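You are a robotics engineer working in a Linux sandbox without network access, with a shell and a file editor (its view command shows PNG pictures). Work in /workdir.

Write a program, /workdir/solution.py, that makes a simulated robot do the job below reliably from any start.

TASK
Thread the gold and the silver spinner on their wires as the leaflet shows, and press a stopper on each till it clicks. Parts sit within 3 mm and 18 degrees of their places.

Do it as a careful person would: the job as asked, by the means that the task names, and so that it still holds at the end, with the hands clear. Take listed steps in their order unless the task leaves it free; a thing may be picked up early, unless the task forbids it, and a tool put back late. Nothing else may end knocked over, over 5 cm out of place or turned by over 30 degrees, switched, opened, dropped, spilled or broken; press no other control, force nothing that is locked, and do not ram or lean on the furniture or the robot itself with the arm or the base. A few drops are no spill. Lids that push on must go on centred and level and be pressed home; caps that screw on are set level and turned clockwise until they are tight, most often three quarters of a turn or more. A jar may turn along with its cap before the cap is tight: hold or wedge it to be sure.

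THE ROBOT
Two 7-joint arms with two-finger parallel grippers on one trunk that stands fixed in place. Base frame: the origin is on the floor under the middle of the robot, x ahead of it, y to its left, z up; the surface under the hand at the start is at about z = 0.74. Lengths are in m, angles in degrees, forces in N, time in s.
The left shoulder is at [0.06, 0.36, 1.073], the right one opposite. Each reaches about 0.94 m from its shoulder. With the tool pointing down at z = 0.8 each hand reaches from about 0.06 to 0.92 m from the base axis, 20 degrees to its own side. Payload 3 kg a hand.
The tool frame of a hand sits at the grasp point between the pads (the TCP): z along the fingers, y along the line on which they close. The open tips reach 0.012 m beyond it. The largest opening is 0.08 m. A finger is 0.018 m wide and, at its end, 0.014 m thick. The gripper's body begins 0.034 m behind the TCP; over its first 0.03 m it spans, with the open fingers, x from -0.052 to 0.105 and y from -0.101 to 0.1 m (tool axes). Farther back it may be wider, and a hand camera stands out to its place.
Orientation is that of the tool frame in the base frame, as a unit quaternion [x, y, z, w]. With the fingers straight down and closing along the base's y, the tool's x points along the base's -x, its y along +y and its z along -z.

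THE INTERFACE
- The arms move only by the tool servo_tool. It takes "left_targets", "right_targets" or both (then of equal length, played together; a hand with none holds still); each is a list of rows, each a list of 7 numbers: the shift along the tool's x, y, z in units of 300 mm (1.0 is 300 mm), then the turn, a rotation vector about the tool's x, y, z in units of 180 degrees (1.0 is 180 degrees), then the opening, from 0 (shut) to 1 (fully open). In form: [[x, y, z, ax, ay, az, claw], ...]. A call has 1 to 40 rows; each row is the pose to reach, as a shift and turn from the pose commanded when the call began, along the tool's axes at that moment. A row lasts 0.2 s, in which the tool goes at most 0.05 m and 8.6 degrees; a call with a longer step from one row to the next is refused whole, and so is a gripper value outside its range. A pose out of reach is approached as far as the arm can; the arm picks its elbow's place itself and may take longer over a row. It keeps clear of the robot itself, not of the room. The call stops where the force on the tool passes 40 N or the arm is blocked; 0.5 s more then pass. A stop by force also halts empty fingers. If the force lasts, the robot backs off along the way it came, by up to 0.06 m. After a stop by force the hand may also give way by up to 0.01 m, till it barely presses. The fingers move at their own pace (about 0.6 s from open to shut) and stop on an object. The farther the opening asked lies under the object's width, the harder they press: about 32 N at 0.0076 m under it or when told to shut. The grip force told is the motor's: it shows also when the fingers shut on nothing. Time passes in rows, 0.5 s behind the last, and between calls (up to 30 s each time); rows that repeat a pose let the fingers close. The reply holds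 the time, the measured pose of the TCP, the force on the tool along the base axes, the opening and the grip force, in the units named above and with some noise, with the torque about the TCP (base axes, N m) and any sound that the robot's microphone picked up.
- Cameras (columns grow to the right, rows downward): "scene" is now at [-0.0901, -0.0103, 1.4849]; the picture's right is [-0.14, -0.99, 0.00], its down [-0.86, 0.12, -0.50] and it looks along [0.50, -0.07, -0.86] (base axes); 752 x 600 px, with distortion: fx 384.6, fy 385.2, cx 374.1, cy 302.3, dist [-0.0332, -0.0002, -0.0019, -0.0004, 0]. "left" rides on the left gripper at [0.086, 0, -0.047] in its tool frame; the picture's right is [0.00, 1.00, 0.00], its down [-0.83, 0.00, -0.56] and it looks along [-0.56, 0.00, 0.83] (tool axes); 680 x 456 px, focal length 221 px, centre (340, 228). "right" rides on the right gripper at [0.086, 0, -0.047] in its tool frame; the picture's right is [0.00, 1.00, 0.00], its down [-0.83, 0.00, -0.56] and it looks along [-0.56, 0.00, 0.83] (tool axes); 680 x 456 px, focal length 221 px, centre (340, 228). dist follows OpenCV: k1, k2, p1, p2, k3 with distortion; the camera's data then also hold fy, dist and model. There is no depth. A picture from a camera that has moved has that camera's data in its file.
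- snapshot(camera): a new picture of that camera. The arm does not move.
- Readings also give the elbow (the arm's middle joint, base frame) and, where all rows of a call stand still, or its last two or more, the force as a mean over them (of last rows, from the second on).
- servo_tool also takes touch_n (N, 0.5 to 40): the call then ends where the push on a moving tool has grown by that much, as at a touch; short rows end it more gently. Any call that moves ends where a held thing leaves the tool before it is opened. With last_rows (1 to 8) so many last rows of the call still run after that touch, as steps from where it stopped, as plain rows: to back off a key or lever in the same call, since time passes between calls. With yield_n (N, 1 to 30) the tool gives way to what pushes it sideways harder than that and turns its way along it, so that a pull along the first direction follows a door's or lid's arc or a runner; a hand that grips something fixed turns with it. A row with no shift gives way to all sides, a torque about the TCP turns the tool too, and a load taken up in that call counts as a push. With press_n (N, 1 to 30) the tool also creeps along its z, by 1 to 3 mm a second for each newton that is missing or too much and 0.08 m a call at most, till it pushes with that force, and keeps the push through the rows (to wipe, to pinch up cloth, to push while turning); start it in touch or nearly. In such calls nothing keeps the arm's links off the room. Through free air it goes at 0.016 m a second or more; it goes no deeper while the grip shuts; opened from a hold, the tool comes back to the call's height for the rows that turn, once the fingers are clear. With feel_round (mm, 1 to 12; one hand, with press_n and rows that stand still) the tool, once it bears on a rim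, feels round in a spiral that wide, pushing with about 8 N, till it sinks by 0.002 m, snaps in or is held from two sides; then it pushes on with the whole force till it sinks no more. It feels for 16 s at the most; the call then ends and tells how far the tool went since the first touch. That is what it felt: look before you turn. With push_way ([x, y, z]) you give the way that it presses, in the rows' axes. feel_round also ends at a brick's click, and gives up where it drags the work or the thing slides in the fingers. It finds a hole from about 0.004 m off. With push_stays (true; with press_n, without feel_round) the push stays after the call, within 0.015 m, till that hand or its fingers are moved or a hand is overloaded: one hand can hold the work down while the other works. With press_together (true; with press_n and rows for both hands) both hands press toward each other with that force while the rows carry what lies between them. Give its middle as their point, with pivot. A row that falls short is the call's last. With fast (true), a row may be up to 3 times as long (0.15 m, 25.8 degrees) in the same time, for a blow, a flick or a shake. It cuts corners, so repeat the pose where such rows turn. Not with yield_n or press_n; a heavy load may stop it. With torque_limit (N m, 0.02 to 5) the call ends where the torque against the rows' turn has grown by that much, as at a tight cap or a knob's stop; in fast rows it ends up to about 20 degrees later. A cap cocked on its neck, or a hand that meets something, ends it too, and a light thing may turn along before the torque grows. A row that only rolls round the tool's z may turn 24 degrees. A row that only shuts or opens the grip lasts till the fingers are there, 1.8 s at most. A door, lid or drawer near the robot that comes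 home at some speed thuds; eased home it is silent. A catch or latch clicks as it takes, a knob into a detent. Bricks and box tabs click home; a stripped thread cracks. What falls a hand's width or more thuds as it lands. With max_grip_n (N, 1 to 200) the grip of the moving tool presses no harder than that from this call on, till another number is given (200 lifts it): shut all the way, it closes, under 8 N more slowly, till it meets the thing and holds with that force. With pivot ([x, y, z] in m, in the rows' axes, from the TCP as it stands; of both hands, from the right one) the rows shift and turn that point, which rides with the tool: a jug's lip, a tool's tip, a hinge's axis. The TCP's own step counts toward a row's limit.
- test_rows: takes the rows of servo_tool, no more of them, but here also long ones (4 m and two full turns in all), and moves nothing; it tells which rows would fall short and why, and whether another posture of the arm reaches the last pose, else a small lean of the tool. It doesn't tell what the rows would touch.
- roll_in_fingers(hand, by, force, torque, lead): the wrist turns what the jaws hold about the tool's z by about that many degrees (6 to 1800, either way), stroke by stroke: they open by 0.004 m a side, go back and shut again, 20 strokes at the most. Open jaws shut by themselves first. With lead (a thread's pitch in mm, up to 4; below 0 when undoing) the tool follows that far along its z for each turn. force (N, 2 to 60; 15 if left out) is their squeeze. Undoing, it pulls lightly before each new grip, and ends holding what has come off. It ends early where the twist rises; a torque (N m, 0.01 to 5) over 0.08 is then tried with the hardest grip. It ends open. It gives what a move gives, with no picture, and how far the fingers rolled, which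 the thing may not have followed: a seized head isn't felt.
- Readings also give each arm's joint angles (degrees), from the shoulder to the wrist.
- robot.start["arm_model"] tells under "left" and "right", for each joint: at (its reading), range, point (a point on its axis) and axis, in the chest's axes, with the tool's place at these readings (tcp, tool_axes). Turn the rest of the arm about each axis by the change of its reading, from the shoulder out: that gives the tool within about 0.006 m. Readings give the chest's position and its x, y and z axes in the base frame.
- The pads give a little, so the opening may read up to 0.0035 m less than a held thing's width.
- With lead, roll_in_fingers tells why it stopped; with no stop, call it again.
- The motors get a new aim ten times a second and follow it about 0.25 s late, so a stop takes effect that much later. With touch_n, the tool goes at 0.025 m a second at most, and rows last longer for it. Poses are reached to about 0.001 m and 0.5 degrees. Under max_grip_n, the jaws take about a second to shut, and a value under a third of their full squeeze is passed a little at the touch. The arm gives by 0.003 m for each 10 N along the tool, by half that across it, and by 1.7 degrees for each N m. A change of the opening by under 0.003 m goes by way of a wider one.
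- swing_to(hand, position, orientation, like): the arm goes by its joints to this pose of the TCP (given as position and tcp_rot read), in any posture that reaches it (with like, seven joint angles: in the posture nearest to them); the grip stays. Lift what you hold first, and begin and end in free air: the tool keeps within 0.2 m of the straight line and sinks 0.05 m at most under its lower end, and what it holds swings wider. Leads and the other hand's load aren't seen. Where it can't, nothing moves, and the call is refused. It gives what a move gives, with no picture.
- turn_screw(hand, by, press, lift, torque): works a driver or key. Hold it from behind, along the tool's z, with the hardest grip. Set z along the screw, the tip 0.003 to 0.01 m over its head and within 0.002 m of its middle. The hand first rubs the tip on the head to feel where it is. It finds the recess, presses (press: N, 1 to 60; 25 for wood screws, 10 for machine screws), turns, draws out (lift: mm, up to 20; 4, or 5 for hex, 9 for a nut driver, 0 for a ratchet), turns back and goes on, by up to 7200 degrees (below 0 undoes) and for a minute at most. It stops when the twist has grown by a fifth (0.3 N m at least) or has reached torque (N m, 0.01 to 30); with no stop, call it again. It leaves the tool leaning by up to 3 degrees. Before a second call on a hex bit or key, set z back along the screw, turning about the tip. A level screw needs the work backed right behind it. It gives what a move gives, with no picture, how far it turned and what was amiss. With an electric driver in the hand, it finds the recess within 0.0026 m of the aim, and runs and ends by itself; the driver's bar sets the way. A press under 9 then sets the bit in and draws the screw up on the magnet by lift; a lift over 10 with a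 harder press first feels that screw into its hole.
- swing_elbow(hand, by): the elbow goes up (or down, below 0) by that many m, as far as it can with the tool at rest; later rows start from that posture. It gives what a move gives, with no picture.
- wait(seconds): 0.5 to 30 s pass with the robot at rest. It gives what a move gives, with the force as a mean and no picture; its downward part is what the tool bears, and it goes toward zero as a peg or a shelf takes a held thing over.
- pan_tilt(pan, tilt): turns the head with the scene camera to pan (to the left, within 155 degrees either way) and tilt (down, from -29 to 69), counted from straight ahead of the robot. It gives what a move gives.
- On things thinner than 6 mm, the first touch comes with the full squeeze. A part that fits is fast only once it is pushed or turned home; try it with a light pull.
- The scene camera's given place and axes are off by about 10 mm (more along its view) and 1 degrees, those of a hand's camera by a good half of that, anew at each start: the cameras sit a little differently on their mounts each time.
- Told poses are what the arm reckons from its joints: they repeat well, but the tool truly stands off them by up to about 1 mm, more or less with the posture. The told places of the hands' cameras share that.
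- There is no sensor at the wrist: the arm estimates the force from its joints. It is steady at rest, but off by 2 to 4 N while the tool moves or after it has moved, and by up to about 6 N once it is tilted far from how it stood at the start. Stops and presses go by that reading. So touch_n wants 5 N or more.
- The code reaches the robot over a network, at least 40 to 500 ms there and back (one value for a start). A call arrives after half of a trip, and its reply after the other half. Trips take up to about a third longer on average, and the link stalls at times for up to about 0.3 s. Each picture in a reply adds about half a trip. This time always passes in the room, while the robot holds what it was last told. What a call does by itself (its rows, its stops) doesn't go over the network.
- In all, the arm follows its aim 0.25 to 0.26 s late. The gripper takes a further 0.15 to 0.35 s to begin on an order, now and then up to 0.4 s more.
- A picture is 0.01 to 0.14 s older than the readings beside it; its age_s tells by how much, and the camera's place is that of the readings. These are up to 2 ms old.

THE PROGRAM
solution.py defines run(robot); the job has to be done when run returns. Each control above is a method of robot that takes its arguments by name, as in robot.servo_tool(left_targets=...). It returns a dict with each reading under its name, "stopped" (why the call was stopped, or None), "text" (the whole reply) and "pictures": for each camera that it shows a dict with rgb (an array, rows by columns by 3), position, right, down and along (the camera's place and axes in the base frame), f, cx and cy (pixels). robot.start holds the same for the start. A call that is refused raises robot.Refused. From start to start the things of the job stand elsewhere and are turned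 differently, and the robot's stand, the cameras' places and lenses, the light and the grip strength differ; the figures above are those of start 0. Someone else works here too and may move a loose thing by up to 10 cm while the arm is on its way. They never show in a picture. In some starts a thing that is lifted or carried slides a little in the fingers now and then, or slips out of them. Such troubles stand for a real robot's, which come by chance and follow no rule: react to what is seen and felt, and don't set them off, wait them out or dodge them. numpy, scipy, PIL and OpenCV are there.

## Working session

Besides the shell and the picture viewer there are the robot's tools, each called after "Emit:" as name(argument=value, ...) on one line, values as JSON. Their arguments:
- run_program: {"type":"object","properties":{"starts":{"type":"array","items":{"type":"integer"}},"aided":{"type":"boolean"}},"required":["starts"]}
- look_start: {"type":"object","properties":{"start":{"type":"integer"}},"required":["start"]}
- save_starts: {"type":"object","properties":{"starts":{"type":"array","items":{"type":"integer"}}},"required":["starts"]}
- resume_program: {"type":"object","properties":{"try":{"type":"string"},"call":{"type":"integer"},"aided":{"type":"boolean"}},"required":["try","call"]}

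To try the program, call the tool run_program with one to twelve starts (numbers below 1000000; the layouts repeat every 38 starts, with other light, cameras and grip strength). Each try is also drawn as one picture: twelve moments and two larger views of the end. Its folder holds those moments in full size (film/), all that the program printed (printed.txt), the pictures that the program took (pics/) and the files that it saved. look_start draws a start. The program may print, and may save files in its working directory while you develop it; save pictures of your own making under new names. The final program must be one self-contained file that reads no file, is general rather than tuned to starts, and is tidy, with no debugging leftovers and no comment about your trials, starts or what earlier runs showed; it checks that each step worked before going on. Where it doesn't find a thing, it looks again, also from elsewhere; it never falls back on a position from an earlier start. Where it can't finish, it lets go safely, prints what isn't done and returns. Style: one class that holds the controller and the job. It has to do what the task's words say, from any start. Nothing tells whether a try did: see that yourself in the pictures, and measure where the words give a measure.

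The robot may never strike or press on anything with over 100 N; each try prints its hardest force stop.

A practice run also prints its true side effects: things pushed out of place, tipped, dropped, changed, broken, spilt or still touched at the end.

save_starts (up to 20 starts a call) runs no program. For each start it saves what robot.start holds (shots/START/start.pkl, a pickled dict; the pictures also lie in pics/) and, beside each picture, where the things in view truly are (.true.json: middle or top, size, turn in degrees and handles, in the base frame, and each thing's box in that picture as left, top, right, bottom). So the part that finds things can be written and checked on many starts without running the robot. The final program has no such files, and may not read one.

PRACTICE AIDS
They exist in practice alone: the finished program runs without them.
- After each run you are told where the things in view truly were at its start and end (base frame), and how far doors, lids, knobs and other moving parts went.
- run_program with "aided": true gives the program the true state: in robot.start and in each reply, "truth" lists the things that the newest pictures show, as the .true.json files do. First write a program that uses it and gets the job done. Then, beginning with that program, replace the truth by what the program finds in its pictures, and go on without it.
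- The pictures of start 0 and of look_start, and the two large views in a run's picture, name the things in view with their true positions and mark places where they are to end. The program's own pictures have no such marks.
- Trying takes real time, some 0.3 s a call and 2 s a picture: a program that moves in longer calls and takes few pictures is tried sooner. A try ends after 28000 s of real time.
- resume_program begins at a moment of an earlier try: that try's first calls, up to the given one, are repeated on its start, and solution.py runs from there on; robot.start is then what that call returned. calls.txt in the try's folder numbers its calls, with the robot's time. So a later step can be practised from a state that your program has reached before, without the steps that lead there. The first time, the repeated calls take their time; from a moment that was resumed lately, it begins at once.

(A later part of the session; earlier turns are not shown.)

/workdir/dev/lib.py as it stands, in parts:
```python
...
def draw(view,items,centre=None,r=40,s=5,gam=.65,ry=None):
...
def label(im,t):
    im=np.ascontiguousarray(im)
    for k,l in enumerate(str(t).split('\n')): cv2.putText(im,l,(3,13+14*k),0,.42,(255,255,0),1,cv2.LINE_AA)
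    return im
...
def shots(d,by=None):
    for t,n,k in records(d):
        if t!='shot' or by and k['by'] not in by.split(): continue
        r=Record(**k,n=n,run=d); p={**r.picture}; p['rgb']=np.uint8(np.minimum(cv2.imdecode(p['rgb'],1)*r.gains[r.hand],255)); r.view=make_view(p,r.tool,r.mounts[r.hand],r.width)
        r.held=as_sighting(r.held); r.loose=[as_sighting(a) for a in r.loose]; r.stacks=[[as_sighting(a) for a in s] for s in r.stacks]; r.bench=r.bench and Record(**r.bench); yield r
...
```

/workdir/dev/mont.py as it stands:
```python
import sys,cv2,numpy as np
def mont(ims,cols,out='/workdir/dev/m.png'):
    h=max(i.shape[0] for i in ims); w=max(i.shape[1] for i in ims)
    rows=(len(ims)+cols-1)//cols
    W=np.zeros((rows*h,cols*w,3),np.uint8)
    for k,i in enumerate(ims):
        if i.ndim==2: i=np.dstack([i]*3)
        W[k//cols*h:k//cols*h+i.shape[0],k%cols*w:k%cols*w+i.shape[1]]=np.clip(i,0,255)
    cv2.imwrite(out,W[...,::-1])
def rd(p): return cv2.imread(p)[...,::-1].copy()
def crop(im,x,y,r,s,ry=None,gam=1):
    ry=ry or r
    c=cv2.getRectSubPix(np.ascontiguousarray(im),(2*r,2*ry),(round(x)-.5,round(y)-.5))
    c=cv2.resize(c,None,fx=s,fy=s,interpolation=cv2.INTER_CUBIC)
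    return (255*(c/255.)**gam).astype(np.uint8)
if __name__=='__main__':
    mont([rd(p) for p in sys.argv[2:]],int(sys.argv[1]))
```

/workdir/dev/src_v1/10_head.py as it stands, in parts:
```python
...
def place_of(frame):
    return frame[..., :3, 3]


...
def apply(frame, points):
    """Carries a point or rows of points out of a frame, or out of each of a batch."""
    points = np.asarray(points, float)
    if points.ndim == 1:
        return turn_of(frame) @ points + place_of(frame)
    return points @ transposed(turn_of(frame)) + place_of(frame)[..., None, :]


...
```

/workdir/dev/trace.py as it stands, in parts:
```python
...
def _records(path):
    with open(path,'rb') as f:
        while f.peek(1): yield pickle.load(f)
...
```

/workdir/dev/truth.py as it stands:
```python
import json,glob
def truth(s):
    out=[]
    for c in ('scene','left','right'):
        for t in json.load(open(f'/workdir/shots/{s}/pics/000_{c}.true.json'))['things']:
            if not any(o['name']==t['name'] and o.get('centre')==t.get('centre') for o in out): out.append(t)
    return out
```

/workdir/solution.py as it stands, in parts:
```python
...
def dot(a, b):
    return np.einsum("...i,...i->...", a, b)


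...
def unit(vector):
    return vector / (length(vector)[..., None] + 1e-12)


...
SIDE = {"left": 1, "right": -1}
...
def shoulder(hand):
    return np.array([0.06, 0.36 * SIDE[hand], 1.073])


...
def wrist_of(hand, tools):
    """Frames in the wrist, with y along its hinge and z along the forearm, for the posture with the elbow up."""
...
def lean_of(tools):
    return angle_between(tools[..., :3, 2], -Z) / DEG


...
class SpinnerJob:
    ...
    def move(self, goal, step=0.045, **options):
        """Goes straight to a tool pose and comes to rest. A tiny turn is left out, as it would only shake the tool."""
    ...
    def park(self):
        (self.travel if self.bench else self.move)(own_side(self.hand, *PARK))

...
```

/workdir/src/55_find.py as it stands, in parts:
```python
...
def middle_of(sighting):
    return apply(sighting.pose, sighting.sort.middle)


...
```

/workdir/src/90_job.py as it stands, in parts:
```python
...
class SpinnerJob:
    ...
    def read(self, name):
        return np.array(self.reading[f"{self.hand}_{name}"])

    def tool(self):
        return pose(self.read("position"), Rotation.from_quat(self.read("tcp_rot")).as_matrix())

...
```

Emit:
run_program(starts=[0,1], aided=true)

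```text
start 0: the program ran to its end; ended at 1586 s after 1031 calls; force stops 0; side effects: none; picture: runs/015_start0/film.png
truly, at the start (base frame, m): spinner jig middle [0.456, -0.042, 0.811], turned -7.0 degrees; red bead middle [0.781, 0.016, 0.747], turned 127.0 degrees; brass spinner body middle [0.765, 0.305, 0.753], turned 5.0 degrees; yellow bead middle [0.684, 0.271, 0.755], turned -96.0 degrees; black bead middle [0.681, 0.143, 0.76], turned 88.0 degrees; gold spinner blade middle [0.462, 0.076, 0.744], turned 75.0 degrees; orange bead middle [0.613, 0.206, 0.76], turned 88.0 degrees; green bead middle [0.757, -0.04, 0.747], turned -20.0 degrees; nickel spinner body middle [0.609, 0.069, 0.753], turned -138.0 degrees; white bead middle [0.605, -0.407, 0.746], turned 70.0 degrees; blue bead middle [0.665, -0.194, 0.76], turned -83.0 degrees; silver spinner blade middle [0.668, -0.095, 0.744], turned 52.0 degrees; pink bead middle [0.602, -0.262, 0.76], turned -83.0 degrees; wire stopper middle [0.498, 0.045, 0.746], turned 5.0 degrees; wire stopper middle [0.754, -0.103, 0.746], turned 172.0 degrees; silver spinner board middle [0.627, -0.259, 0.769], turned -83.0 degrees
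truly, at the end (base frame, m): spinner jig middle [0.456, -0.042, 0.811], turned -7.0 degrees; red bead middle [0.402, -0.036, 0.794], turned -9.0 degrees; brass spinner body middle [0.401, -0.036, 0.815], turned 3.0 degrees; yellow bead middle [0.401, -0.035, 0.834], turned -140.0 degrees; black bead middle [0.401, -0.036, 0.845], turned 105.0 degrees; gold spinner blade middle [0.39, -0.033, 0.84], turned 168.0 degrees; orange bead middle [0.401, -0.036, 0.867], turned -176.0 degrees; green bead middle [0.51, -0.049, 0.794], turned -25.0 degrees; nickel spinner body middle [0.511, -0.049, 0.815], turned -136.0 degrees; white bead middle [0.511, -0.048, 0.834], turned 77.0 degrees; blue bead middle [0.511, -0.049, 0.845], turned -61.0 degrees; silver spinner blade middle [0.521, -0.053, 0.84], turned -19.0 degrees; pink bead middle [0.51, -0.049, 0.867], turned -82.0 degrees; wire stopper middle [0.401, -0.036, 0.881], turned 3.0 degrees; wire stopper middle [0.51, -0.049, 0.881], turned -159.0 degrees; silver spinner board middle [0.627, -0.259, 0.769], turned -83.0 degrees

start 1: the program ran to its end; ended at 971 s after 696 calls; force stops 0; side effects: none; picture: runs/015_start1/film.png
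truly, at the start (base frame, m): spinner jig middle [0.552, 0.0, 0.811], turned -168.0 degrees; red bead middle [0.659, 0.388, 0.747], turned -112.0 degrees; brass spinner body middle [0.781, 0.133, 0.753], turned -14.0 degrees; yellow bead middle [0.505, 0.266, 0.746], turned -156.0 degrees; black bead middle [0.665, 0.191, 0.76], turned 89.0 degrees; gold spinner blade middle [0.784, 0.3, 0.744], turned -134.0 degrees; orange bead middle [0.597, 0.253, 0.76], turned 89.0 degrees; green bead middle [0.783, 0.018, 0.747], turned 168.0 degrees; nickel spinner body middle [0.715, 0.092, 0.753], turned -39.0 degrees; white bead middle [0.556, -0.251, 0.755], turned 121.0 degrees; blue bead middle [0.683, -0.183, 0.76], turned -90.0 degrees; silver spinner blade middle [0.742, -0.026, 0.744], turned -102.0 degrees; pink bead middle [0.613, -0.243, 0.76], turned -90.0 degrees; wire stopper middle [0.737, 0.001, 0.746], turned -52.0 degrees; wire stopper middle [0.566, -0.336, 0.755], turned 147.0 degrees; silver spinner board middle [0.638, -0.243, 0.769], turned -90.0 degrees
truly, at the end (base frame, m): spinner jig middle [0.552, -0.001, 0.811], turned -169.0 degrees; red bead middle [0.605, 0.011, 0.794], turned -107.0 degrees; brass spinner body middle [0.605, 0.01, 0.815], turned -15.0 degrees; yellow bead middle [0.605, 0.011, 0.834], turned -157.0 degrees; black bead middle [0.605, 0.01, 0.845], turned 79.0 degrees; gold spinner blade middle [0.617, 0.013, 0.84], turned 12.0 degrees; orange bead middle [0.606, 0.011, 0.867], turned 86.0 degrees; green bead middle [0.498, -0.012, 0.794], turned 167.0 degrees; nickel spinner body middle [0.497, -0.011, 0.815], turned -45.0 degrees; white bead middle [0.498, -0.011, 0.834], turned 122.0 degrees; blue bead middle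 [0.498, -0.012, 0.845], turned -88.0 degrees; silver spinner blade middle [0.487, -0.012, 0.84], turned -174.0 degrees; pink bead middle [0.497, -0.011, 0.867], turned -79.0 degrees; wire stopper middle [0.498, -0.011, 0.881], turned -46.0 degrees; wire stopper middle [0.606, 0.01, 0.881], turned 144.0 degrees
```

```bash
cd /workdir && ls runs | tail -4 && grep -v -e "fit_jig True" runs/015_start1/out.txt | cut -c1-150 | awk '!/observe/ || (++n%3==0)' | head -150
```

```text
013_start0
014_start0
015_start0
015_start1
   0     0 ===== red bead
  34    52 place_jig [551.2   0.4 740. ] t0 y-169 
  34    52 find_parts 14 of 14 whit:0.35 (43s)
  34    52 plan_carry l c1.3(0.3,0.2) p0>0 w16 o[-0.  7.] 
  43    90 observe 0.59/0.52 b2.13 [659.1 388.2 746.2] t0 y-0 TRUE err [ 0.1  0.2 -0.8] t0 y-112 
  43    90 plan_carry l c1.3(0.5,0.1) p0>0 w16 o[-0.  7.] 
  49    97 set_jaws width 14.5 F[ 0.2 -0.3  0.7] 
  56   106 sight_in_hand 0.66 moved [ 0. -0.  0.] turned [ 0. -0. -0.] TRUE err [-0.5  0.5  1.5] t0 y-107 
  65   117 creep True 899.0:0/0 896.8:1/1 894.5:-0/1 892.5:0/1 890.4:0/1
  73   129 sight_on_wire red bead 0.64 dz-0.2 [605.9  11.6 794.2] t0 y12 TRUE err [0.9 0.6 0.2] t0 y-107 
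  73   129 ===== green bead
  73   129 plan_carry l c3.0(0.8,0.1) p-10>-10 w16 o[0. 9.] 
  85   143 observe 0.49/0.51 b1.61 [783.   18.4 747.4] t0 y-0 TRUE err [-0.   0.4  0.4] t0 y168 
  85   143 plan_carry l c2.0(0.4,0.3) p-10>-10 w16 o[-0.  8.] 
  91   149 set_jaws width 14.3 F[-0.5  0.4 -2. ] 
  99   159 sight_in_hand 0.62 moved [ 0.4 -0.   0.6] turned [ 0.  0. -0.] TRUE err [0.7 0.  1. ] t0 y167 
 105   167 creep True 898.0:0/0 895.9:0/2 893.8:0/2 891.9:0/2 889.6:-0/2
 113   177 sight_on_wire green bead 0.59 dz2.1 [497.5 -11.1 796.5] t0 y-169 TRUE err [-0.5 -0.1  2.5] t0 y167 
 113   177 ===== brass body
 113   177 plan_carry l c1.2(0.4,0.1) p0>0 w13 o[-0.  2.] 
 125   189 observe 0.57/0.51 b1.56 [780.1 133.5 753.3] t0 y0 TRUE err [-0.9  0.5  0.3] t0 y-14 
 125   189 plan_carry l c0.9(0.4,0.1) p0>0 w13 o[-0.  1.] 
 131   196 set_jaws width 13.2 F[-0.9 -0.2  0.1] 
 138   204 sight_in_hand 0.53 moved [0.5 0.2 0.8] turned [ 0.2 -2.2  0. ] TRUE err [ 1.6 -0.1 -0.4] t2 y-15 
 147   216 creep True 896.5:0/0 894.3:-1/2 892.2:-1/2 890.3:-1/2 888.2:-0/1
 155   228 sight_on_wire brass body 0.53 dz0.3 [605.9  11.  815.1] t0 y12 TRUE err [-0.1  1.   0.1] t0 y-15 
 155   228 ===== nickel body
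 155   228 plan_carry l c1.0(0.2,0.0) p0>0 w13 o[-0.  2.] 
 167   240 observe 0.45/0.33 b1.54 [715.4  93.2 753.4] t0 y-0 TRUE err [0.4 1.2 0.4] t0 y-39 
 167   240 plan_carry l c0.4(0.3,0.0) p0>0 w13 o[-0. -0.] 
 173   246 set_jaws width 13.2 F[-0.3  0.9 -0.7] 
 181   256 sight_in_hand 0.56 moved [-0.1  0.  -0.2] turned [-0.  -2.6 -0. ] TRUE err [ 1.2  0.7 -0.7] t0 y-45 
 189   266 creep True 896.3:0/0 894.3:0/1 892.3:0/1 890.2:0/1 887.7:1/1
 197   277 sight_on_wire nickel body 0.34 dz0.0 [497.8 -10.7 814.8] t2 y-168 TRUE err [ 0.8  0.3 -0.2] t0 y-45 
 197   277 ===== yellow bead
 197   277 plan_carry l c2.5(1.1,0.1) p0>0 w14 o[-0.  8.] 
 208   289 observe 0.55/0.50 b1.89 [505.2 266.3 745.5] t0 y-0 TRUE err [ 0.2  0.3 -0.5] t0 y-156 
 208   289 plan_carry l c2.2(0.9,0.1) p0>0 w14 o[-0.  8.] 
 214   296 set_jaws width 12.3 F[-0.1  0.4 -0.9] 
 221   304 sight_in_hand 0.68 moved [ 0. -0.  0.] turned [0. 0. 0.] TRUE err [0.4 0.  0.4] t0 y-157 
 230   315 creep True 898.5:0/0 896.7:0/1 894.5:0/0 892.5:-0/0 890.6:-0/0
 238   327 sight_on_wire yellow bead 0.60 dz-1.4 [605.7  11.3 832.8] t0 y12 TRUE err [ 0.7  0.3 -1.2] t0 y-157 
 238   327 ===== white bead
 238   327 plan_carry r c2.6(1.5,0.8) p0>0 w14 o[-0.  6.] 
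 250   343 observe 0.28/0.31 b2.34 [ 556.1 -251.5  755.1] t0 y0 TRUE err [ 0.1 -0.5  0.1] t0 y121 
 250   343 plan_carry r c1.8(0.4,0.1) p0>0 w14 o[-0.  8.] 
 256   349 set_jaws width 12.3 F[-0.6  0.5  0.5] 
 263   358 sight_in_hand 0.69 moved [ 0.3 -0.   0.6] turned [-0.  0. -0.] TRUE err [ 1.3 -0.2  1.1] t0 y123 
 269   366 creep True 897.4:0/0 895.6:0/0 893.2:0/0 891.3:0/1 889.8:0/2
 277   375 sight_on_wire white bead 0.58 dz-0.4 [498.1 -12.2 833.8] t0 y-168 TRUE err [ 0.1 -1.2 -0.2] t0 y123 
 277   375 ===== black bead
 277   375 plan_carry l c3.1(0.8,0.8) p0>0 w12 o[-1.5  8. ] (4s)
 289   394 observe 0.64/0.55 b1.77 [665.2 191.7 759.7] t0 y-0 TRUE err [ 0.2  0.7 -0.3] t0 y89 
 289   394 plan_carry l c1.6(0.1,0.1) p0>0 w12 o[-1.5  8. ] 
 295   403 set_jaws width 10.6 F[-0.2  0.6 -1.2] 
 299   407   ! stopped in row 7 (left hand): the held thing left the tool; the commanded pose is now the measured one thud [604.9  10.7 941.5] [-1.0, 
Setback: the black bead is not in the fingers.
 300   411 ===== black bead
 315   428 find_parts 8 of 1  
 315   428 plan_carry l c6.0(1.0,2.9) p4>-80 w12 o[-1.5  9. ] 
 315   428 plan_carry l c6.0(1.0,2.9) p4>-80 w12 o[-1.5  9. ] 
 326   442 observe 0.68/0.57 b1.69 [572.8 108.3 744.3] t84 y0 TRUE err [-0.2  0.3 -0.7] t90 y-6 
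 326   442 plan_carry l c7.1(1.7,2.8) p-4>80 w12 o[3. 9.] 
 326   442 plan_carry l c7.1(1.7,2.8) p-4>80 w12 o[3. 9.] 
 332   449 set_jaws width 10.1 F[-0.8  0.1 -2. ] 
 341   463 sight_in_hand 0.71 moved [-0.2  0.  -0.3] turned [ 0. -0.  0.] TRUE err [-0.3  0.4  0.9] t5 y80 
 350   475 creep True 886.8:0/0 884.8:1/1 882.7:2/3 880.9:2/2 879.3:2/3
 359   491 sight_on_wire black bead 0.72 dz-1.2 [606.1  10.9 844.7] t0 y12 TRUE err [ 0.1 -0.1 -0.3] t0 y79 
 359   491 ===== blue bead
 359   491 plan_carry r c3.0(0.9,0.8) p0>0 w12 o[-0.  8.] (4s)
 371   510 observe 0.77/0.70 b2.23 [ 682.7 -182.5  758.9] t0 y-0 TRUE err [-0.3  0.5 -1.1] t0 y-90 
 371   510 plan_carry r c2.1(0.7,0.1) p0>0 w12 o[-0.  8.] (3s)
 377   520 set_jaws width 10.6 F[0.  1.1 1. ] 
 384   528 sight_in_hand 0.74 moved [ 0. -0.  0.] turned [-0.  0.  0.] TRUE err [-0.4  0.2  1.4] t0 y-87 
 393   540 creep True 896.4:0/0 894.5:-0/0 893.3:2/2 890.3:0/3 888.0:-1/1
 401   549 sight_on_wire blue bead 0.76 dz-1.1 [497.6 -12.  844.8] t0 y-168 TRUE err [-0.4 -0.  -0.2] t0 y-88 
 401   549 ===== gold blade
 401   549 plan_carry l c7.5(2.3,1.8) p-3>40 w7 o[-4.5  9. ] 
 401   549 plan_carry l c7.5(2.3,1.8) p-3>40 w7 o[-4.5  9. ] 
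 412   564 observe 0.66/0.50 b1.39 [797.8 313.7 745.4] t41 y-134 TRUE err [-0.1 -0.4 -0.9] t40 y-134 
 412   564 plan_carry l c4.4(0.4,1.3) p-1>40 w7 o[-3.  9.] 
 418   571 set_jaws width 7.0 F[-0.1 -0.2 -1.3] 
 427   584 sight_in_hand 0.11 moved [-0.4  0.  -0.6] turned [-0.  -1.8 -0. ] TRUE err [-0.4  0.   0.5] t0 y11 
 436   596 creep True 896.5:0/0 895.5:-1/0 892.8:0/1 891.1:1/2 889.4:2/3
 445   610 sight_on_wire gold blade 0.67 dz-1.1 [606.   11.3 855.5] t9 y11 TRUE err [-0.2  0.4 -1.1] t9 y12 
 445   610 ===== silver blade
 445   610 plan_carry NONE 
 445   610 plan_carry NONE 
 445   610 plan_carry r c9.8(6.3,1.5) p0>0 w24 o[0. 9.] 
 445   610 plan_carry r c9.8(6.3,1.5) p0>0 w24 o[0. 9.] 
 457   627 observe 0.54/0.47 b0.00 [745.9  -5.7 744.6] t42 y-106 TRUE err [-0.2  0.9 -1.5] t40 y-102 
 457   627 plan_carry NONE 
 457   627 plan_carry NONE 
 457   627 plan_carry r c7.5(4.7,0.7) p0>0 w24 o[0. 9.] 
 457   627 plan_carry r c7.5(4.7,0.7) p0>0 w24 o[0. 9.] 
 463   636 set_jaws width 21.8 F[ 0.  -0.1  0.4] 
 470   649 ===== silver blade
 470   649 plan_carry r c4.1(1.2,1.6) p1>-40 w7 o[3. 7.] 
 481   658 observe 0.27/0.45 b-0.16 [465.3 140.5 744.2] t40 y-103 TRUE err [-0.4  1.3 -2.4] t40 y-104 
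 481   658 plan_carry r c6.5(2.7,1.2) p0>-40 w7 o[3. 9.] 
 481   658 plan_carry r c6.5(2.7,1.2) p0>-40 w7 o[3. 9.] 
 487   666 set_jaws width 7.0 F[0.5 0.9 1. ] 
 495   677 sight_in_hand 0.45 moved [-0.1  0.7 -0.2] turned [-0.1 -1.7  2.1] TRUE err [-1.   0.6  2.2] t0 y-174 
 504   688 creep True 896.8:0/0 895.4:3/2 893.4:2/4 891.6:2/4 889.4:2/4
 512   699 sight_on_wire silver blade 0.37 dz-0.9 [497.6 -11.7 855.7] t4 y-173 TRUE err [-2.3 -2.2  0.7] t9 y-174 
 512   699 ===== orange bead
 512   699 plan_carry l c3.3(1.7,0.8) p0>0 w12 o[-0.  7.] (4s)
 514   706   ! stopped in row 8 (right hand): the arm was blocked (forearm on something outside); the commanded pose is now the measured one None [ 41
Setback: the right hand didn't arrive (stopped in row 8 (right hand): the arm was blocked (forearm on something outside); the commanded pose is now th
 515   710 ===== orange bead
 515   710 plan_carry l c3.3(1.7,0.8) p0>0 w12 o[-0.  7.] (4s)
 516   710   ! stopped in row 2 (right hand): the arm was blocked (forearm on something outside); the commanded pose is now the measured one None [ 41
Setback: the right hand didn't arrive (stopped in row 2 (right hand): the arm was blocked (forearm on something outside); the commanded pose is now th
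 517   717 ===== orange bead
 517   717 plan_carry l c3.3(1.7,0.8) p0>0 w12 o[-0.  7.] (4s)
 518   717   ! stopped in row 2 (right hand): the arm was blocked (forearm on something outside); the commanded pose is now the measured one None [ 40
Setback: the right hand didn't arrive (stopped in row 2 (right hand): the arm was blocked (forearm on something outside); the commanded pose is now th
 519   724 ===== orange bead
 519   724 plan_carry l c3.3(1.7,0.8) p0>0 w12 o[-0.  7.] (4s)
 520   724   ! stopped in row 3 (right hand): the arm was blocked; the commanded pose is now the measured one None [ 396.7 -259.1 1101.3] [0.2, 0.5, 0
Setback: the right hand didn't arrive (stopped in row 3 (right hand): the arm was blocked; the commanded pose is now the measured one).
 521   732 ===== orange bead
 521   732 plan_carry l c3.3(1.7,0.8) p0>0 w12 o[-0.  7.] (5s)
 522   732   ! stopped in row 3 (right hand): the arm was blocked; the commanded pose is now the measured one None [ 387.2 -285.9 1119.4] [0.7, 0.3, 0
Setback: the right hand didn't arrive (stopped in row 3 (right hand): the arm was blocked; the commanded pose is now the measured one).
 523   739 ===== orange bead
 523   739 plan_carry l c3.3(1.7,0.8) p0>0 w12 o[-0.  7.] (4s)
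 524   739   ! stopped in row 2 (right hand): the arm was blocked; the commanded pose is now the measured one None [ 385.9 -288.  1120.1] [0.6, 0.3, -
Setback: the right hand didn't arrive (stopped in row 2 (right hand): the arm was blocked; the commanded pose is now the measured one).
 525   745 ===== orange bead
 525   745 plan_carry l c3.3(1.7,0.8) p0>0 w12 o[-0.  7.] (4s)
 526   745   ! stopped in row 2 (right hand): the arm was blocked; the commanded pose is now the measured one None [ 385.  -289.4 1120.9] [0.2, 0.2, -
Setback: the right hand didn't arrive (stopped in row 2 (right hand): the arm was blocked; the commanded pose is now the measured one).
 527   753 ===== orange bead
 527   753 plan_carry l c3.3(1.7,0.8) p0>0 w12 o[-0.  7.] (5s)
 538   768 observe 0.60/0.47 b2.20 [597.3 253.3 759.4] t0 y0 TRUE err [ 0.3  0.3 -0.6] t0 y89 
 538   768 plan_carry l c1.9(0.4,0.2) p0>0 w12 o[-0.  8.] (4s)
 544   778 set_jaws width 10.3 F[-0.2  0.2 -1.1] 
 551   786 sight_in_hand 0.75 moved [0.  0.1 0. ] turned [-0.  0. -0.] TRUE err [-0.7  0.4  1.1] t0 y85 
 560   798 creep True 895.9:0/0 893.8:1/0 891.6:-0/1 889.6:-1/0 888.5:-0/1
 568   810 sight_on_wire orange bead 0.68 dz-0.7 [606.   11.3 866.6] t0 y12 TRUE err [ 0.   0.3 -0.4] t7 y86 
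 568   810 ===== pink bead
 568   810 plan_carry r c3.5(1.4,0.8) p0>0 w12 o[-0.  8.] (5s)
 580   830 observe 0.57/0.50 b1.93 [ 613.2 -242.7  759.1] t0 y-0 TRUE err [ 0.2  0.3 -0.9] t0 y-90 
 580   830 plan_carry r c2.2(0.6,0.2) p0>0 w12 o[-1.5  8. ] (4s)
 586   840 set_jaws width 10.8 F[0.  0.3 1.1] 
 593   848 sight_in_hand 0.58 moved [0.3 0.  0.5] turned [-0. -0.  0.] TRUE err [0.2 0.6 1.3] t0 y-79 
 602   860 creep True 895.9:0/0 894.0:0/1 892.1:0/1 890.0:1/0 888.1:1/1
 610   869 sight_on_wire pink bead 0.66 dz-1.3 [497.4 -10.7 866. ] t0 y-169 TRUE err [ 0.4  0.3 -2. ] t1 y-79 
 610   869 ===== grey stopper
```

View /workdir/runs/015_start1/film.png

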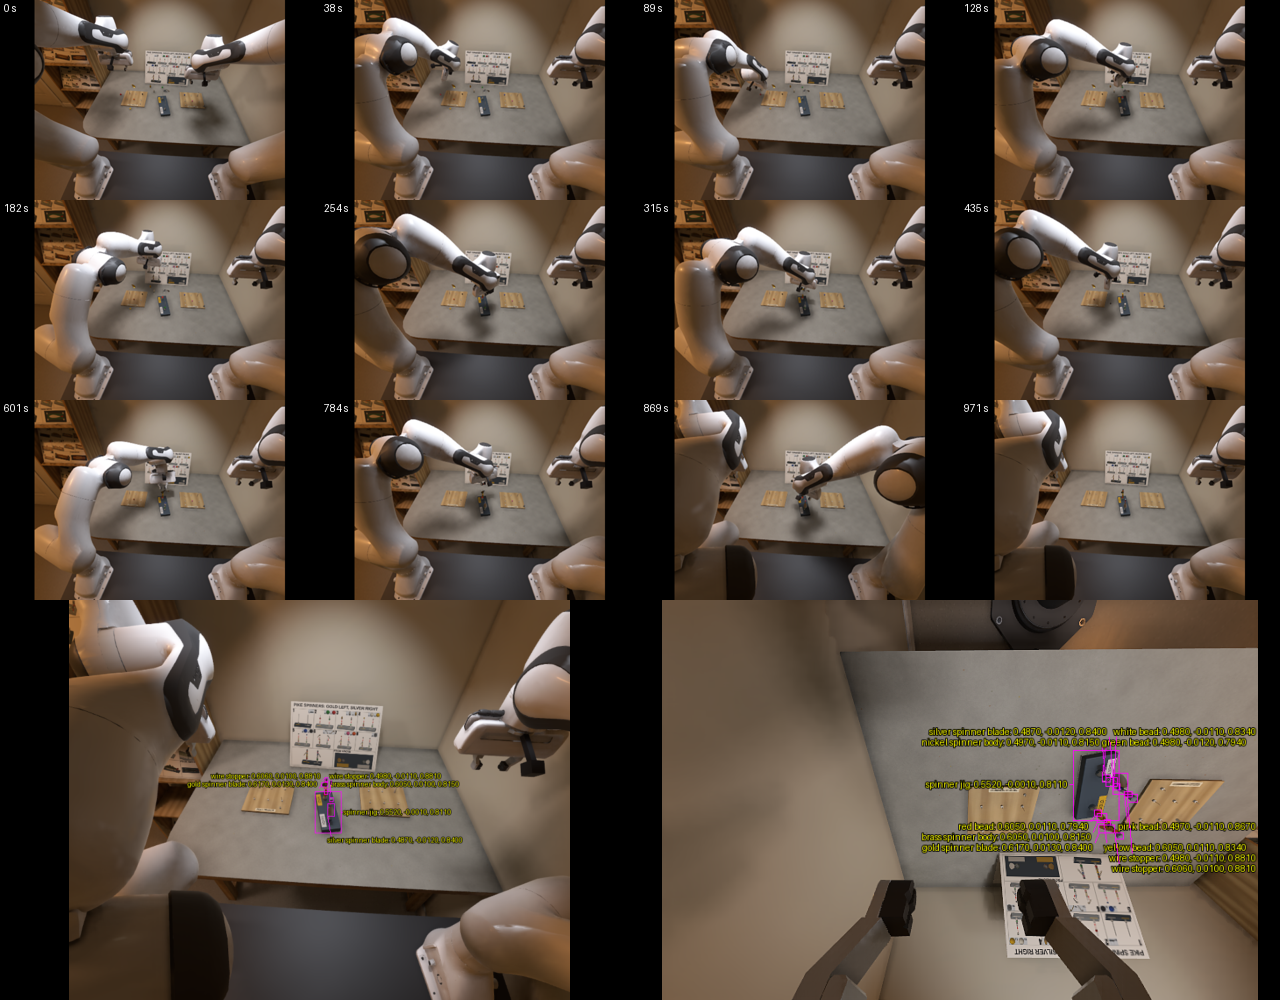

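```bash
cd /workdir && grep -e Setback -e '!' -e find_parts -e 'sight_on_wire.*blade' -e END -e can_reach -e "=====" runs/015_start0/out.txt | cut -c1-170 | awk '!/=====/ || $0!~prev {print} /=====/{prev=$4" "$5}' | head -90; tail -22 runs/015_start1/out.txt | grep -v -e fit_jig -e observe| cut -c1-170; cat runs/015_start1/printed.txt; sed -n 510,517p runs/015_start1/calls.txt | cut -c1-300
```

```text
  34    61 find_parts 14 of 14 grey:0.45 (80s)
  71   143 ===== green bead
 110   201 ===== brass body
 149   258 ===== nickel body
 189   316 ===== yellow bead
 231   380 ===== white bead
 272   441 ===== black bead
 315   511 ===== blue bead
 357   575 ===== gold blade
Setback: the gold blade doesn't go onto its wire.
 480   746 sight_on_wire gold blade -0.26 dz16.6 [400.6 -35.5 873.2] t1 y16 TRUE err [ 80.5 -24.1 111.4] t121 y-24 
 485   755 sight_on_wire gold blade 0.18 dz-7.8 [401.4 -34.6 848.8] t1 y13 TRUE err [ 81.5 -23.8  87. ] t121 y-24 
 486   755 can_reach NO 
 491   763 sight_on_wire gold blade -0.17 dz15.9 [401.3 -35.8 872.5] t3 y-131 TRUE err [ 59.  -37.6 110.8] t121 y-24 
Setback: the gold blade isn't on its wire.
 502   776 can_reach NO 
 503   776 can_reach NO 
 504   776 can_reach NO 
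 510   787 find_parts 6 of 1 grey:0.45 
 531   824 can_reach NO 
 532   824 can_reach NO 
 546   846   ! stopped in row 4 (left hand): the arm was blocked; the commanded pose is now the measured one None [400.2 -40.5 867.5] [2.4, -3.2, -2.6]
 553   859 sight_on_wire gold blade 0.58 dz-1.6 [400.5 -34.9 855. ] t8 y66 TRUE err [-0.1  0.4 -1.5] t9 y66 
 567   890 sight_on_wire gold blade 0.59 dz-1.1 [400.8 -36.1 855.5] t9 y149 TRUE err [ 0.2 -0.5 -1.1] t9 y149 
 580   916 sight_on_wire gold blade 0.58 dz-1.6 [400.9 -35.8 855. ] t8 y168 TRUE err [-0.1  0.2 -1.5] t9 y170 
 580   916 ===== silver blade
 621   977 sight_on_wire silver blade 0.35 dz-0.6 [510.2 -48.9 856. ] t5 y13 TRUE err [0.1 3.9 0.3] t9 y-6 
 634  1001 sight_on_wire silver blade 0.47 dz-1.4 [510.5 -48.8 855.2] t7 y-7 TRUE err [ 0.6 -2.9 -0.4] t9 y0 
 647  1024 sight_on_wire silver blade 0.38 dz-1.3 [510.4 -49.3 855.3] t3 y36 TRUE err [-0.2  8.1 -0. ] t9 y-11 
 660  1048 sight_on_wire silver blade 0.60 dz-0.9 [510.5 -48.7 855.7] t8 y-52 TRUE err [-0.3 -0.4 -0.7] t9 y-52 
 673  1071 sight_on_wire silver blade 0.66 dz-0.6 [511.2 -48.3 856. ] t8 y-16 TRUE err [ 0.5  0.2 -0.2] t9 y-17 
 673  1071 ===== orange bead
 712  1141 ===== pink bead
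 754  1204 ===== grey stopper
Setback: the stopper didn't click.
 841  1324   ! None snap [400.9 -35.9 887. ] [1.9, 3.6, 0.1]
Setback: the stopper didn't click.
Setback: the stopper didn't click.
1021  1568   ! None snap [510.1 -49.1 887.8] [0.3, -1.2, 0.2]
1030  1581   ! stopped in row 8 (right hand): the arm was blocked (forearm on something outside); the commanded pose is now the measured one None [ 425.4 -227.6 1069.4] [
Setback: the right hand didn't arrive (stopped in row 8 (right hand): the arm was blocked (forearm on something outside); the commanded pose is now the measured one).
1031  1585 END cpu 209 [7, 7]
 643   906 creep True 897.2:0/0 895.4:0/0 893.9:0/1 892.0:1/0
 647   910   ! None snap [605.6  10.9 888.8] [1.4, 2.1, 2.5]
 647   911 creep False 891.0:0/0 889.9:-1/0 889.4:0/1 888.8:-0/2
 654   921 sight_on_wire grey stopper 0.59 dz-0.3 [605.7  10.4 880.2] t0 y11 TRUE err [-0.3  0.4 -0.8] t0 y144 
 654   921 ===== grey stopper
 654   921 plan_carry r c2.1(0.8,0.0) p0>0 w12 o[-0.  8.] 
 665   932 plan_carry r c2.1(0.8,0.0) p0>0 w12 o[-0.  8.] 
 671   939 set_jaws width 10.8 F[0.1 1.3 0.8] 
 679   948 sight_in_hand 0.35 moved [ 0.2 -0.1  0.4] turned [ 0.   1.3 -0. ] TRUE err [0.2 0.6 0.8] t0 y-46 
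 684   955 creep True 897.9:0/0 896.0:-1/1 893.8:0/1 891.9:1/1
 687   958   ! None snap [497.5 -11.8 888.7] [0.3, 2.0, 0.5]
 687   959 creep False 890.9:0/0 889.8:0/0 888.7:-2/1
 694   966 sight_on_wire grey stopper 0.46 dz0.3 [497.3 -12.1 880.8] t0 y-168 TRUE err [-0.7 -1.1 -0.2] t0 y-46 
 696   971 END cpu 172 [7, 7]
510 697.9 s servo_tool
511 699.3 s servo_tool
512 699.3 s snapshot
513 705.6 s servo_tool
514 708.4 s servo_tool
515 709.6 s servo_tool
516 715.8 s servo_tool
517 717.0 s servo_tool
```

```bash
cd /workdir && awk '$1>=357 && $1<=553 || $1>=754 && $1<=900' runs/015_start0/out.txt | grep -v -e fit_jig -e "would fall" -e can_reach | awk '!/observe/ || (++n%3==0)' | uniq | cut -c1-170 | head -90
```

```text
 357   575 sight_on_wire blue bead 0.68 dz-1.0 [510.8 -48.9 844.9] t0 y-7 TRUE err [-0.2 -0.9 -0.1] t0 y-74 
 357   575 ===== gold blade
 357   575 plan_carry r c6.7(2.6,1.5) p0>40 w7 o[-3.  9.] 
 369   589 observe 0.63/0.61 b1.70 [456.7  56.9 745.6] t41 y75 TRUE err [-0.2  0.  -0.8] t40 y75 
 369   589 plan_carry r c6.1(2.7,1.5) p-1>40 w7 o[-3.  8.] 
 375   597 set_jaws width 7.1 F[ 0.1  0.2 -0.5] 
 383   610 sight_in_hand 0.28 moved [ 1.  -0.   1.4] turned [-0.  23.1 -0. ] TRUE err [ 4.7  0.1 10.7] t0 y173 
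 389   620 creep False 897.6:0/0 896.5:2/2 893.8:3/4 892.3:4/5 891.0:4/6
 391   622 sight_in_hand 0.37 moved [-4.   0.  -5.7] turned [ 0.  11.1  0. ] TRUE err [2.7 0.2 8. ] t23 y173 
 398   633 creep False 893.3:0/0 891.1:0/1 890.4:4/0
 400   634 sight_in_hand 0.11 moved [2.8 0.1 4.6] turned [  0.  -20.2   0. ] TRUE err [1.4 0.3 6.6] t34 y173 
 406   643 creep False 893.2:0/0 892.8:4/2
 408   645 sight_in_hand 0.04 moved [3.3 0.  5.5] turned [ 0.  -8.5 -0. ] TRUE err [ 4.3 -0.4 10.6] t34 y173 
 414   654 creep False 893.3:0/0 893.1:6/1
 416   655 sight_in_hand 0.12 moved [2.8 0.1 4.6] turned [ -0.  -20.2  -0. ] TRUE err [1.4 0.2 6.9] t34 y173 
 419   660 creep False 893.7:0/0 893.2:3/1
 421   662 sight_in_hand 0.07 moved [2.8 0.1 4.6] turned [  0.  -20.3   0. ] TRUE err [ 1.8 -0.1  7. ] t34 y173 
 428   674 ===== gold blade
 428   674 plan_carry r c1.4(0.8,0.3) p-5>0 w7 o[-1.5  5. ] 
 439   686 observe 0.72/0.70 b1.02 [421.8  89.1 745.2] t41 y166 TRUE err [-0.4  0.2 -1.2] t40 y165 
 439   686 plan_carry r c7.1(3.0,1.5) p-1>40 w7 o[-3.  9.] 
 448   696 observe 0.73/0.62 b1.23 [421.9  89.1 745.3] t41 y166 TRUE err [-0.3  0.2 -1.1] t40 y165 
 448   696 plan_carry r c7.0(2.9,1.5) p-1>40 w7 o[-3.  9.] 
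 454   705 set_jaws width 7.1 F[1.2 0.5 2.1] 
 462   716 sight_in_hand 0.30 moved [ 3.3 -0.1  4.7] turned [-0.  -9.9 -0. ] TRUE err [ 3.4 -0.7  2.6] t0 y175 
 471   730 creep True 898.1:0/0 896.0:0/2 894.3:-0/1 892.1:1/0 889.9:0/1
 480   746 sight_on_wire gold blade -0.26 dz16.6 [400.6 -35.5 873.2] t1 y16 TRUE err [ 80.5 -24.1 111.4] t121 y-24 
 485   755 sight_on_wire gold blade 0.18 dz-7.8 [401.4 -34.6 848.8] t1 y13 TRUE err [ 81.5 -23.8  87. ] t121 y-24 
 491   763 sight_on_wire gold blade -0.17 dz15.9 [401.3 -35.8 872.5] t3 y-131 TRUE err [ 59.  -37.6 110.8] t121 y-24 
 492   766 ===== gold blade
 510   787 find_parts 6 of 1 grey:0.45 
 510   787 plan_carry l c16.9(2.3,13.1) p-19>100 w7 o[1.5 8. ] 
 523   811 observe 0.47/0.41 b0.44 [316.2   1.1 750. ] t121 y-21 TRUE err [ 0.2 -0.7 -0.8] t121 y-24 
 523   811 plan_carry l c14.5(1.5,11.9) p-21>100 w7 o[1.5 7. ] 
 529   821 set_jaws width 6.9 F[ 0.1 -1.8  0. ] 
 539   836 sight_in_hand 0.34 moved [0.3 0.1 0.4] turned [ 0.  -8.4  0. ] TRUE err [-1.3 -0.2 -1.1] t1 y69 
 545   846 creep True 884.4:0/0 882.5:-0/1 880.5:-0/0 878.6:-0/0 876.5:0/1
 546   846   ! stopped in row 4 (left hand): the arm was blocked; the commanded pose is now the measured one None [400.2 -40.5 867.5] [2.4, -3.2, -2.6]
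 553   859 sight_on_wire gold blade 0.58 dz-1.6 [400.5 -34.9 855. ] t8 y66 TRUE err [-0.1  0.4 -1.5] t9 y66 
 754  1204 sight_on_wire pink bead 0.66 dz-1.4 [510.3 -49.1 865.9] t0 y-7 TRUE err [ 0.3 -0.1 -1.1] t5 y-79 
 754  1204 ===== grey stopper
 754  1204 plan_carry r c2.1(0.7,0.2) p0>0 w12 o[-0.  8.] 
 765  1217 observe 0.39/0.27 b0.00 [ 754.  -102.7  745.4] t0 y-0 TRUE err [ 0.   0.3 -0.6] t0 y172 
 765  1217 plan_carry r c1.9(0.4,0.1) p0>0 w12 o[-0.  8.] 
 771  1226 set_jaws width 10.9 F[ 1.  -1.2  1. ] 
 779  1237 sight_in_hand 0.22 moved [-0.4  0.1 -0.5] turned [ 0.  11.3 -0. ] TRUE err [-0.7  0.2  1.3] t0 y174 
 787  1249 creep True 896.9:0/0 895.1:0/1 893.0:0/1 891.2:1/3
 797  1263 creep False 891.1:0/0 890.4:-0/0 889.4:2/2 888.9:2/1 887.5:1/1 887.3:4/1 887.3:5/2 887.2:8/2 887.2:13/3 887.1:17/4
 805  1277 ===== grey stopper
 805  1277 plan_carry r c1.4(0.5,0.2) p0>0 w12 o[-0.  7.] 
 817  1291 observe 0.45/0.30 b0.00 [497.9  45.  745.8] t0 y-0 TRUE err [-0.1 -0.  -0.2] t0 y5 
 817  1291 plan_carry r c1.7(0.2,0.2) p0>0 w12 o[-0.  8.] 
 823  1300 set_jaws width 10.8 F[-0.7 -0.4 -0.1] 
 831  1310 sight_in_hand 0.37 moved [-1.   0.1 -1.4] turned [ 0.   2.1 -0. ] TRUE err [-1.  -0.2  1.5] t0 y5 
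 837  1319 creep True 896.4:0/0 894.6:-2/1 893.7:1/0 891.2:-1/3
 841  1324   ! None snap [400.9 -35.9 887. ] [1.9, 3.6, 0.1]
 841  1325 creep False 890.7:0/0 888.6:0/3 888.3:2/2 887.0:0/1
 848  1334 sight_on_wire grey stopper 0.52 dz0.4 [401.1 -35.7 880.9] t0 y173 TRUE err [ 0.1 -0.7 -0.1] t0 y3 
 848  1334 ===== grey stopper
 848  1334 plan_carry r c1.5(1.2,0.2) p1>-10 w12 o[-0.  5.] 
 860  1349 observe 0.22/0.18 b0.00 [ 419.1 -160.8  746.4] t0 y0 TRUE err [-0.9 -0.8  0.4] t0 y-179 
 860  1349 plan_carry r c2.0(1.2,0.1) p0>0 w12 o[-0.  7.] 
 866  1358 set_jaws width 11.1 F[ 1.9 -0.1  1.4] 
 874  1369 sight_in_hand 0.27 moved [-0.3  0.1 -0.5] turned [  0.1 -18.8   0. ] TRUE err [ 0.5 -0.4  1.1] t0 y-177 
 880  1378 creep False 896.0:0/0 895.7:3/1
 882  1380 sight_in_hand 0.29 moved [0.2 0.  0.2] turned [-0.  20.9 -0. ] TRUE err [0.2 0.3 0.6] t19 y-179 
 889  1390 creep False 896.6:0/0 895.3:3/1 895.2:6/2
 891  1392 sight_in_hand 0.32 moved [-0.2  0.  -0.2] turned [  0.  -20.6   0. ] TRUE err [0.2 0.1 0.8] t2 y-177 
 896  1400 creep False 896.5:0/0 896.2:4/0 895.6:6/1
 898  1401 sight_in_hand 0.27 moved [0.1 0.1 0.2] turned [ 0.  20.4  0. ] TRUE err [ 0.6 -0.1  1. ] t18 y-179 
```

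View /workdir/runs/015_start0/film.png

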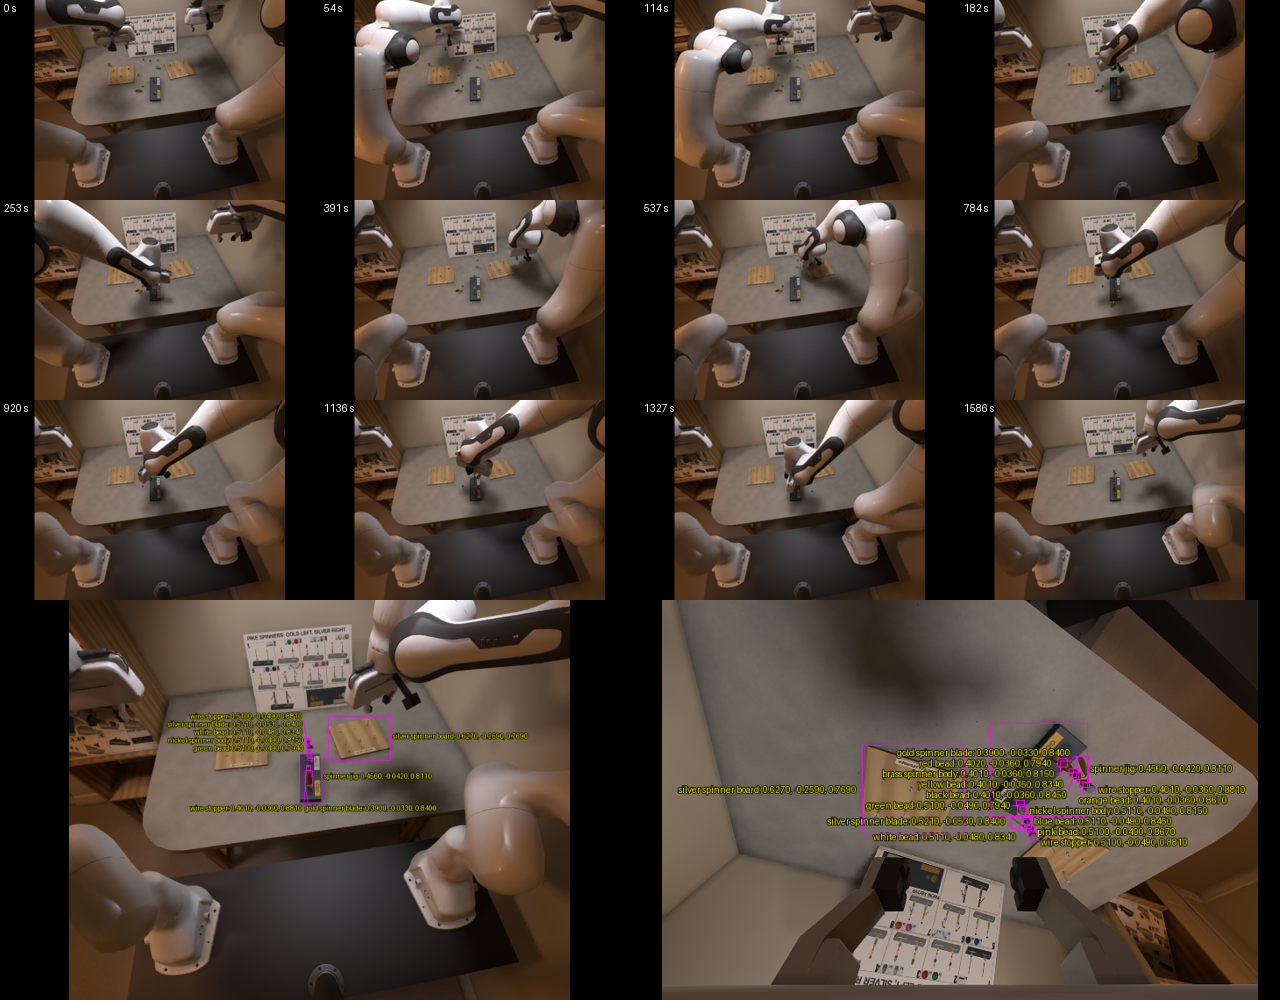

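```bash
cd /workdir && cat > dev/hand0.py <<'EOF'
exec(open('/workdir/dev/lib.py').read())
ims=[]
for d in sys.argv[2:]:
  for r in shots(d,'aim'):
    h=r.held
    if h.sort.family not in sys.argv[1]: continue
    ims.append(label(draw(r.view,[(h.sort.detail,r.tool@h.pose)],centre=apply(r.tool,middle_of(h)*.5+place_of(h.pose)*.5),r=60,s=2),'%s %d'%(h.sort.name,r.n)))
mont(ims[:24],6)
EOF
python dev/hand0.py blade,stopper 015_start1 015_start0
```

```text
(no output)
```

View /workdir/dev/m.png

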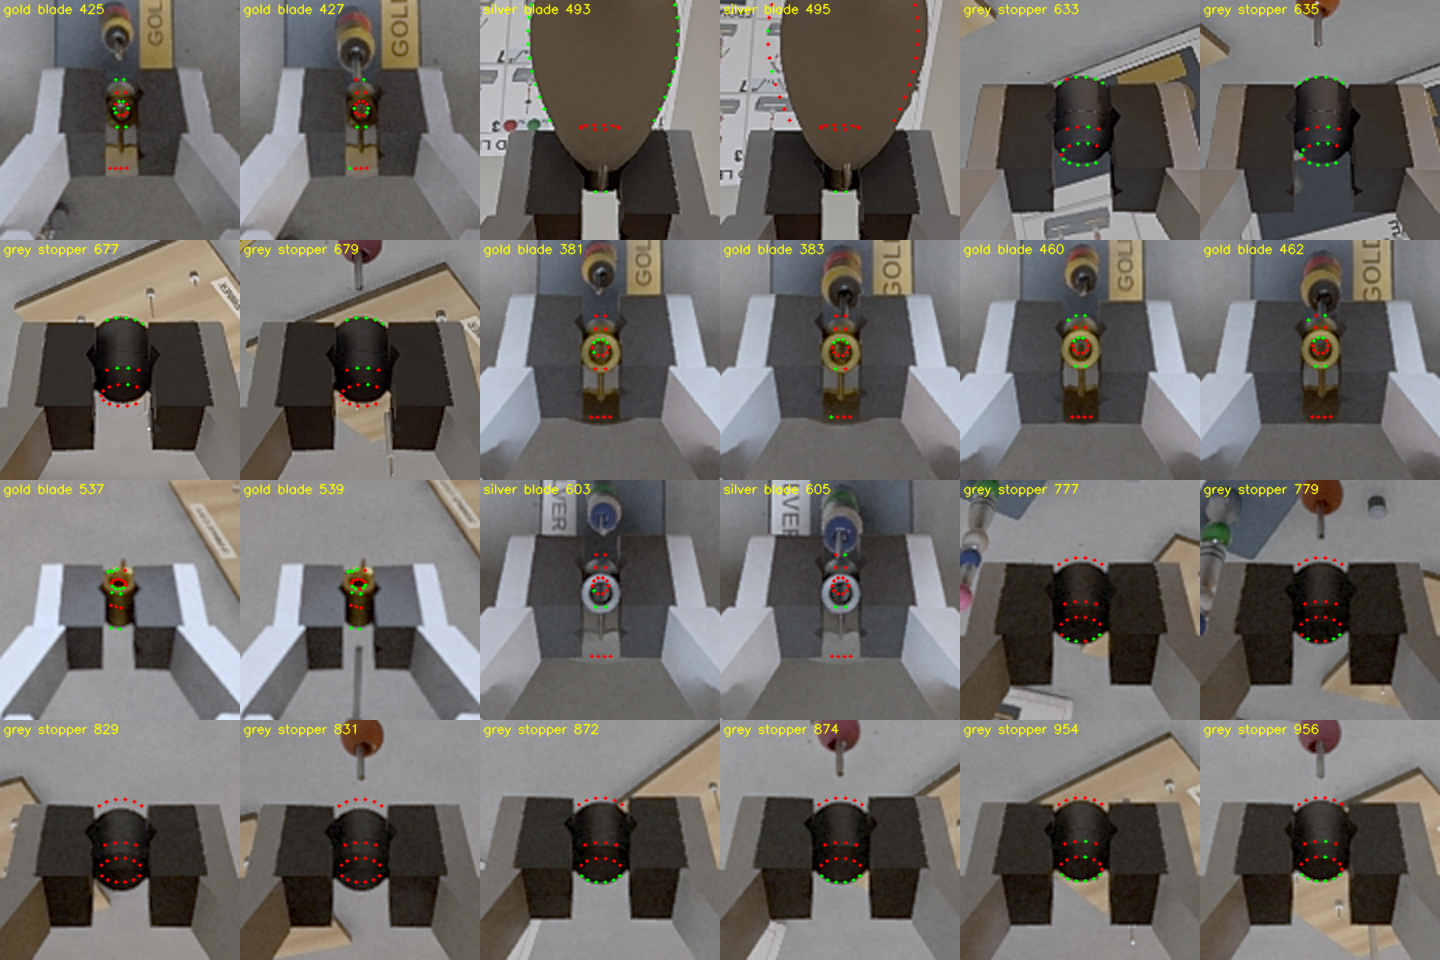

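```bash
cd /workdir && ls -l --time-style=full-iso runs/015_start*/{out.txt,solution.py,film.png} | cut -c30-; cat > dev/exp6.py <<'EOF'
def _main(J):
    def say(tag):
        out=place_of(wrist_of(J.hand,J.tool()))-shoulder(J.hand); side=dot(J.read('elbow')-shoulder(J.hand),unit(np.cross(Z,out)))
        print(tag,J.hand[0],np.rint(place_of(J.tool())*100),'lean %d'%lean_of(J.tool()),np.rint(J.read('joint angles')).astype(int),'side %.2f'%side,flush=True)
    last=None
    for t,n,k in _records('/workdir/runs/015_start1/log.pkl'):
        if t!='shot' or 34<n<235 or n>513: continue
        if last==(k['by'],k['hand']) and k['by']!='survey': continue
        last=(k['by'],k['hand'])
        if k['hand']!=J.hand: J.park(); say('park'); J.hand=k['hand']
        G=k['tool'].copy(); G[2,3]=max(G[2,3],1.0); G[0,3]=min(G[0,3],.74); J.move(G); say('%d %s'%(n,k['by'][:4]))
    J.reading=J.robot.swing_elbow(hand=J.hand,by=.3); say('elbow'); print(J.reading['text'][:200])
    J.park(); say('park')
    for J.hand in SIDE:
        T=J.tool(); J.reading=J.robot.swing_to(hand=J.hand,position=place_of(T).tolist(),orientation=J.read('tcp_rot').tolist(),like=J.robot.start[J.hand+'_joint angles']); say('swing'); print(J.reading['text'][:200])
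EOF
cat src/*.py dev/trace.py dev/exp6.py > solution.py
```

```text
881 1970-01-01 00:00:00.000000000 +0000 runs/015_start0/film.png
735 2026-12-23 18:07:33.932502949 +0000 runs/015_start0/out.txt
748 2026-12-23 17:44:11.642462196 +0000 runs/015_start0/solution.py
877 1970-01-01 00:00:00.000000000 +0000 runs/015_start1/film.png
357 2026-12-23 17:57:48.508529240 +0000 runs/015_start1/out.txt
748 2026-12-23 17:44:12.636179791 +0000 runs/015_start1/solution.py
```

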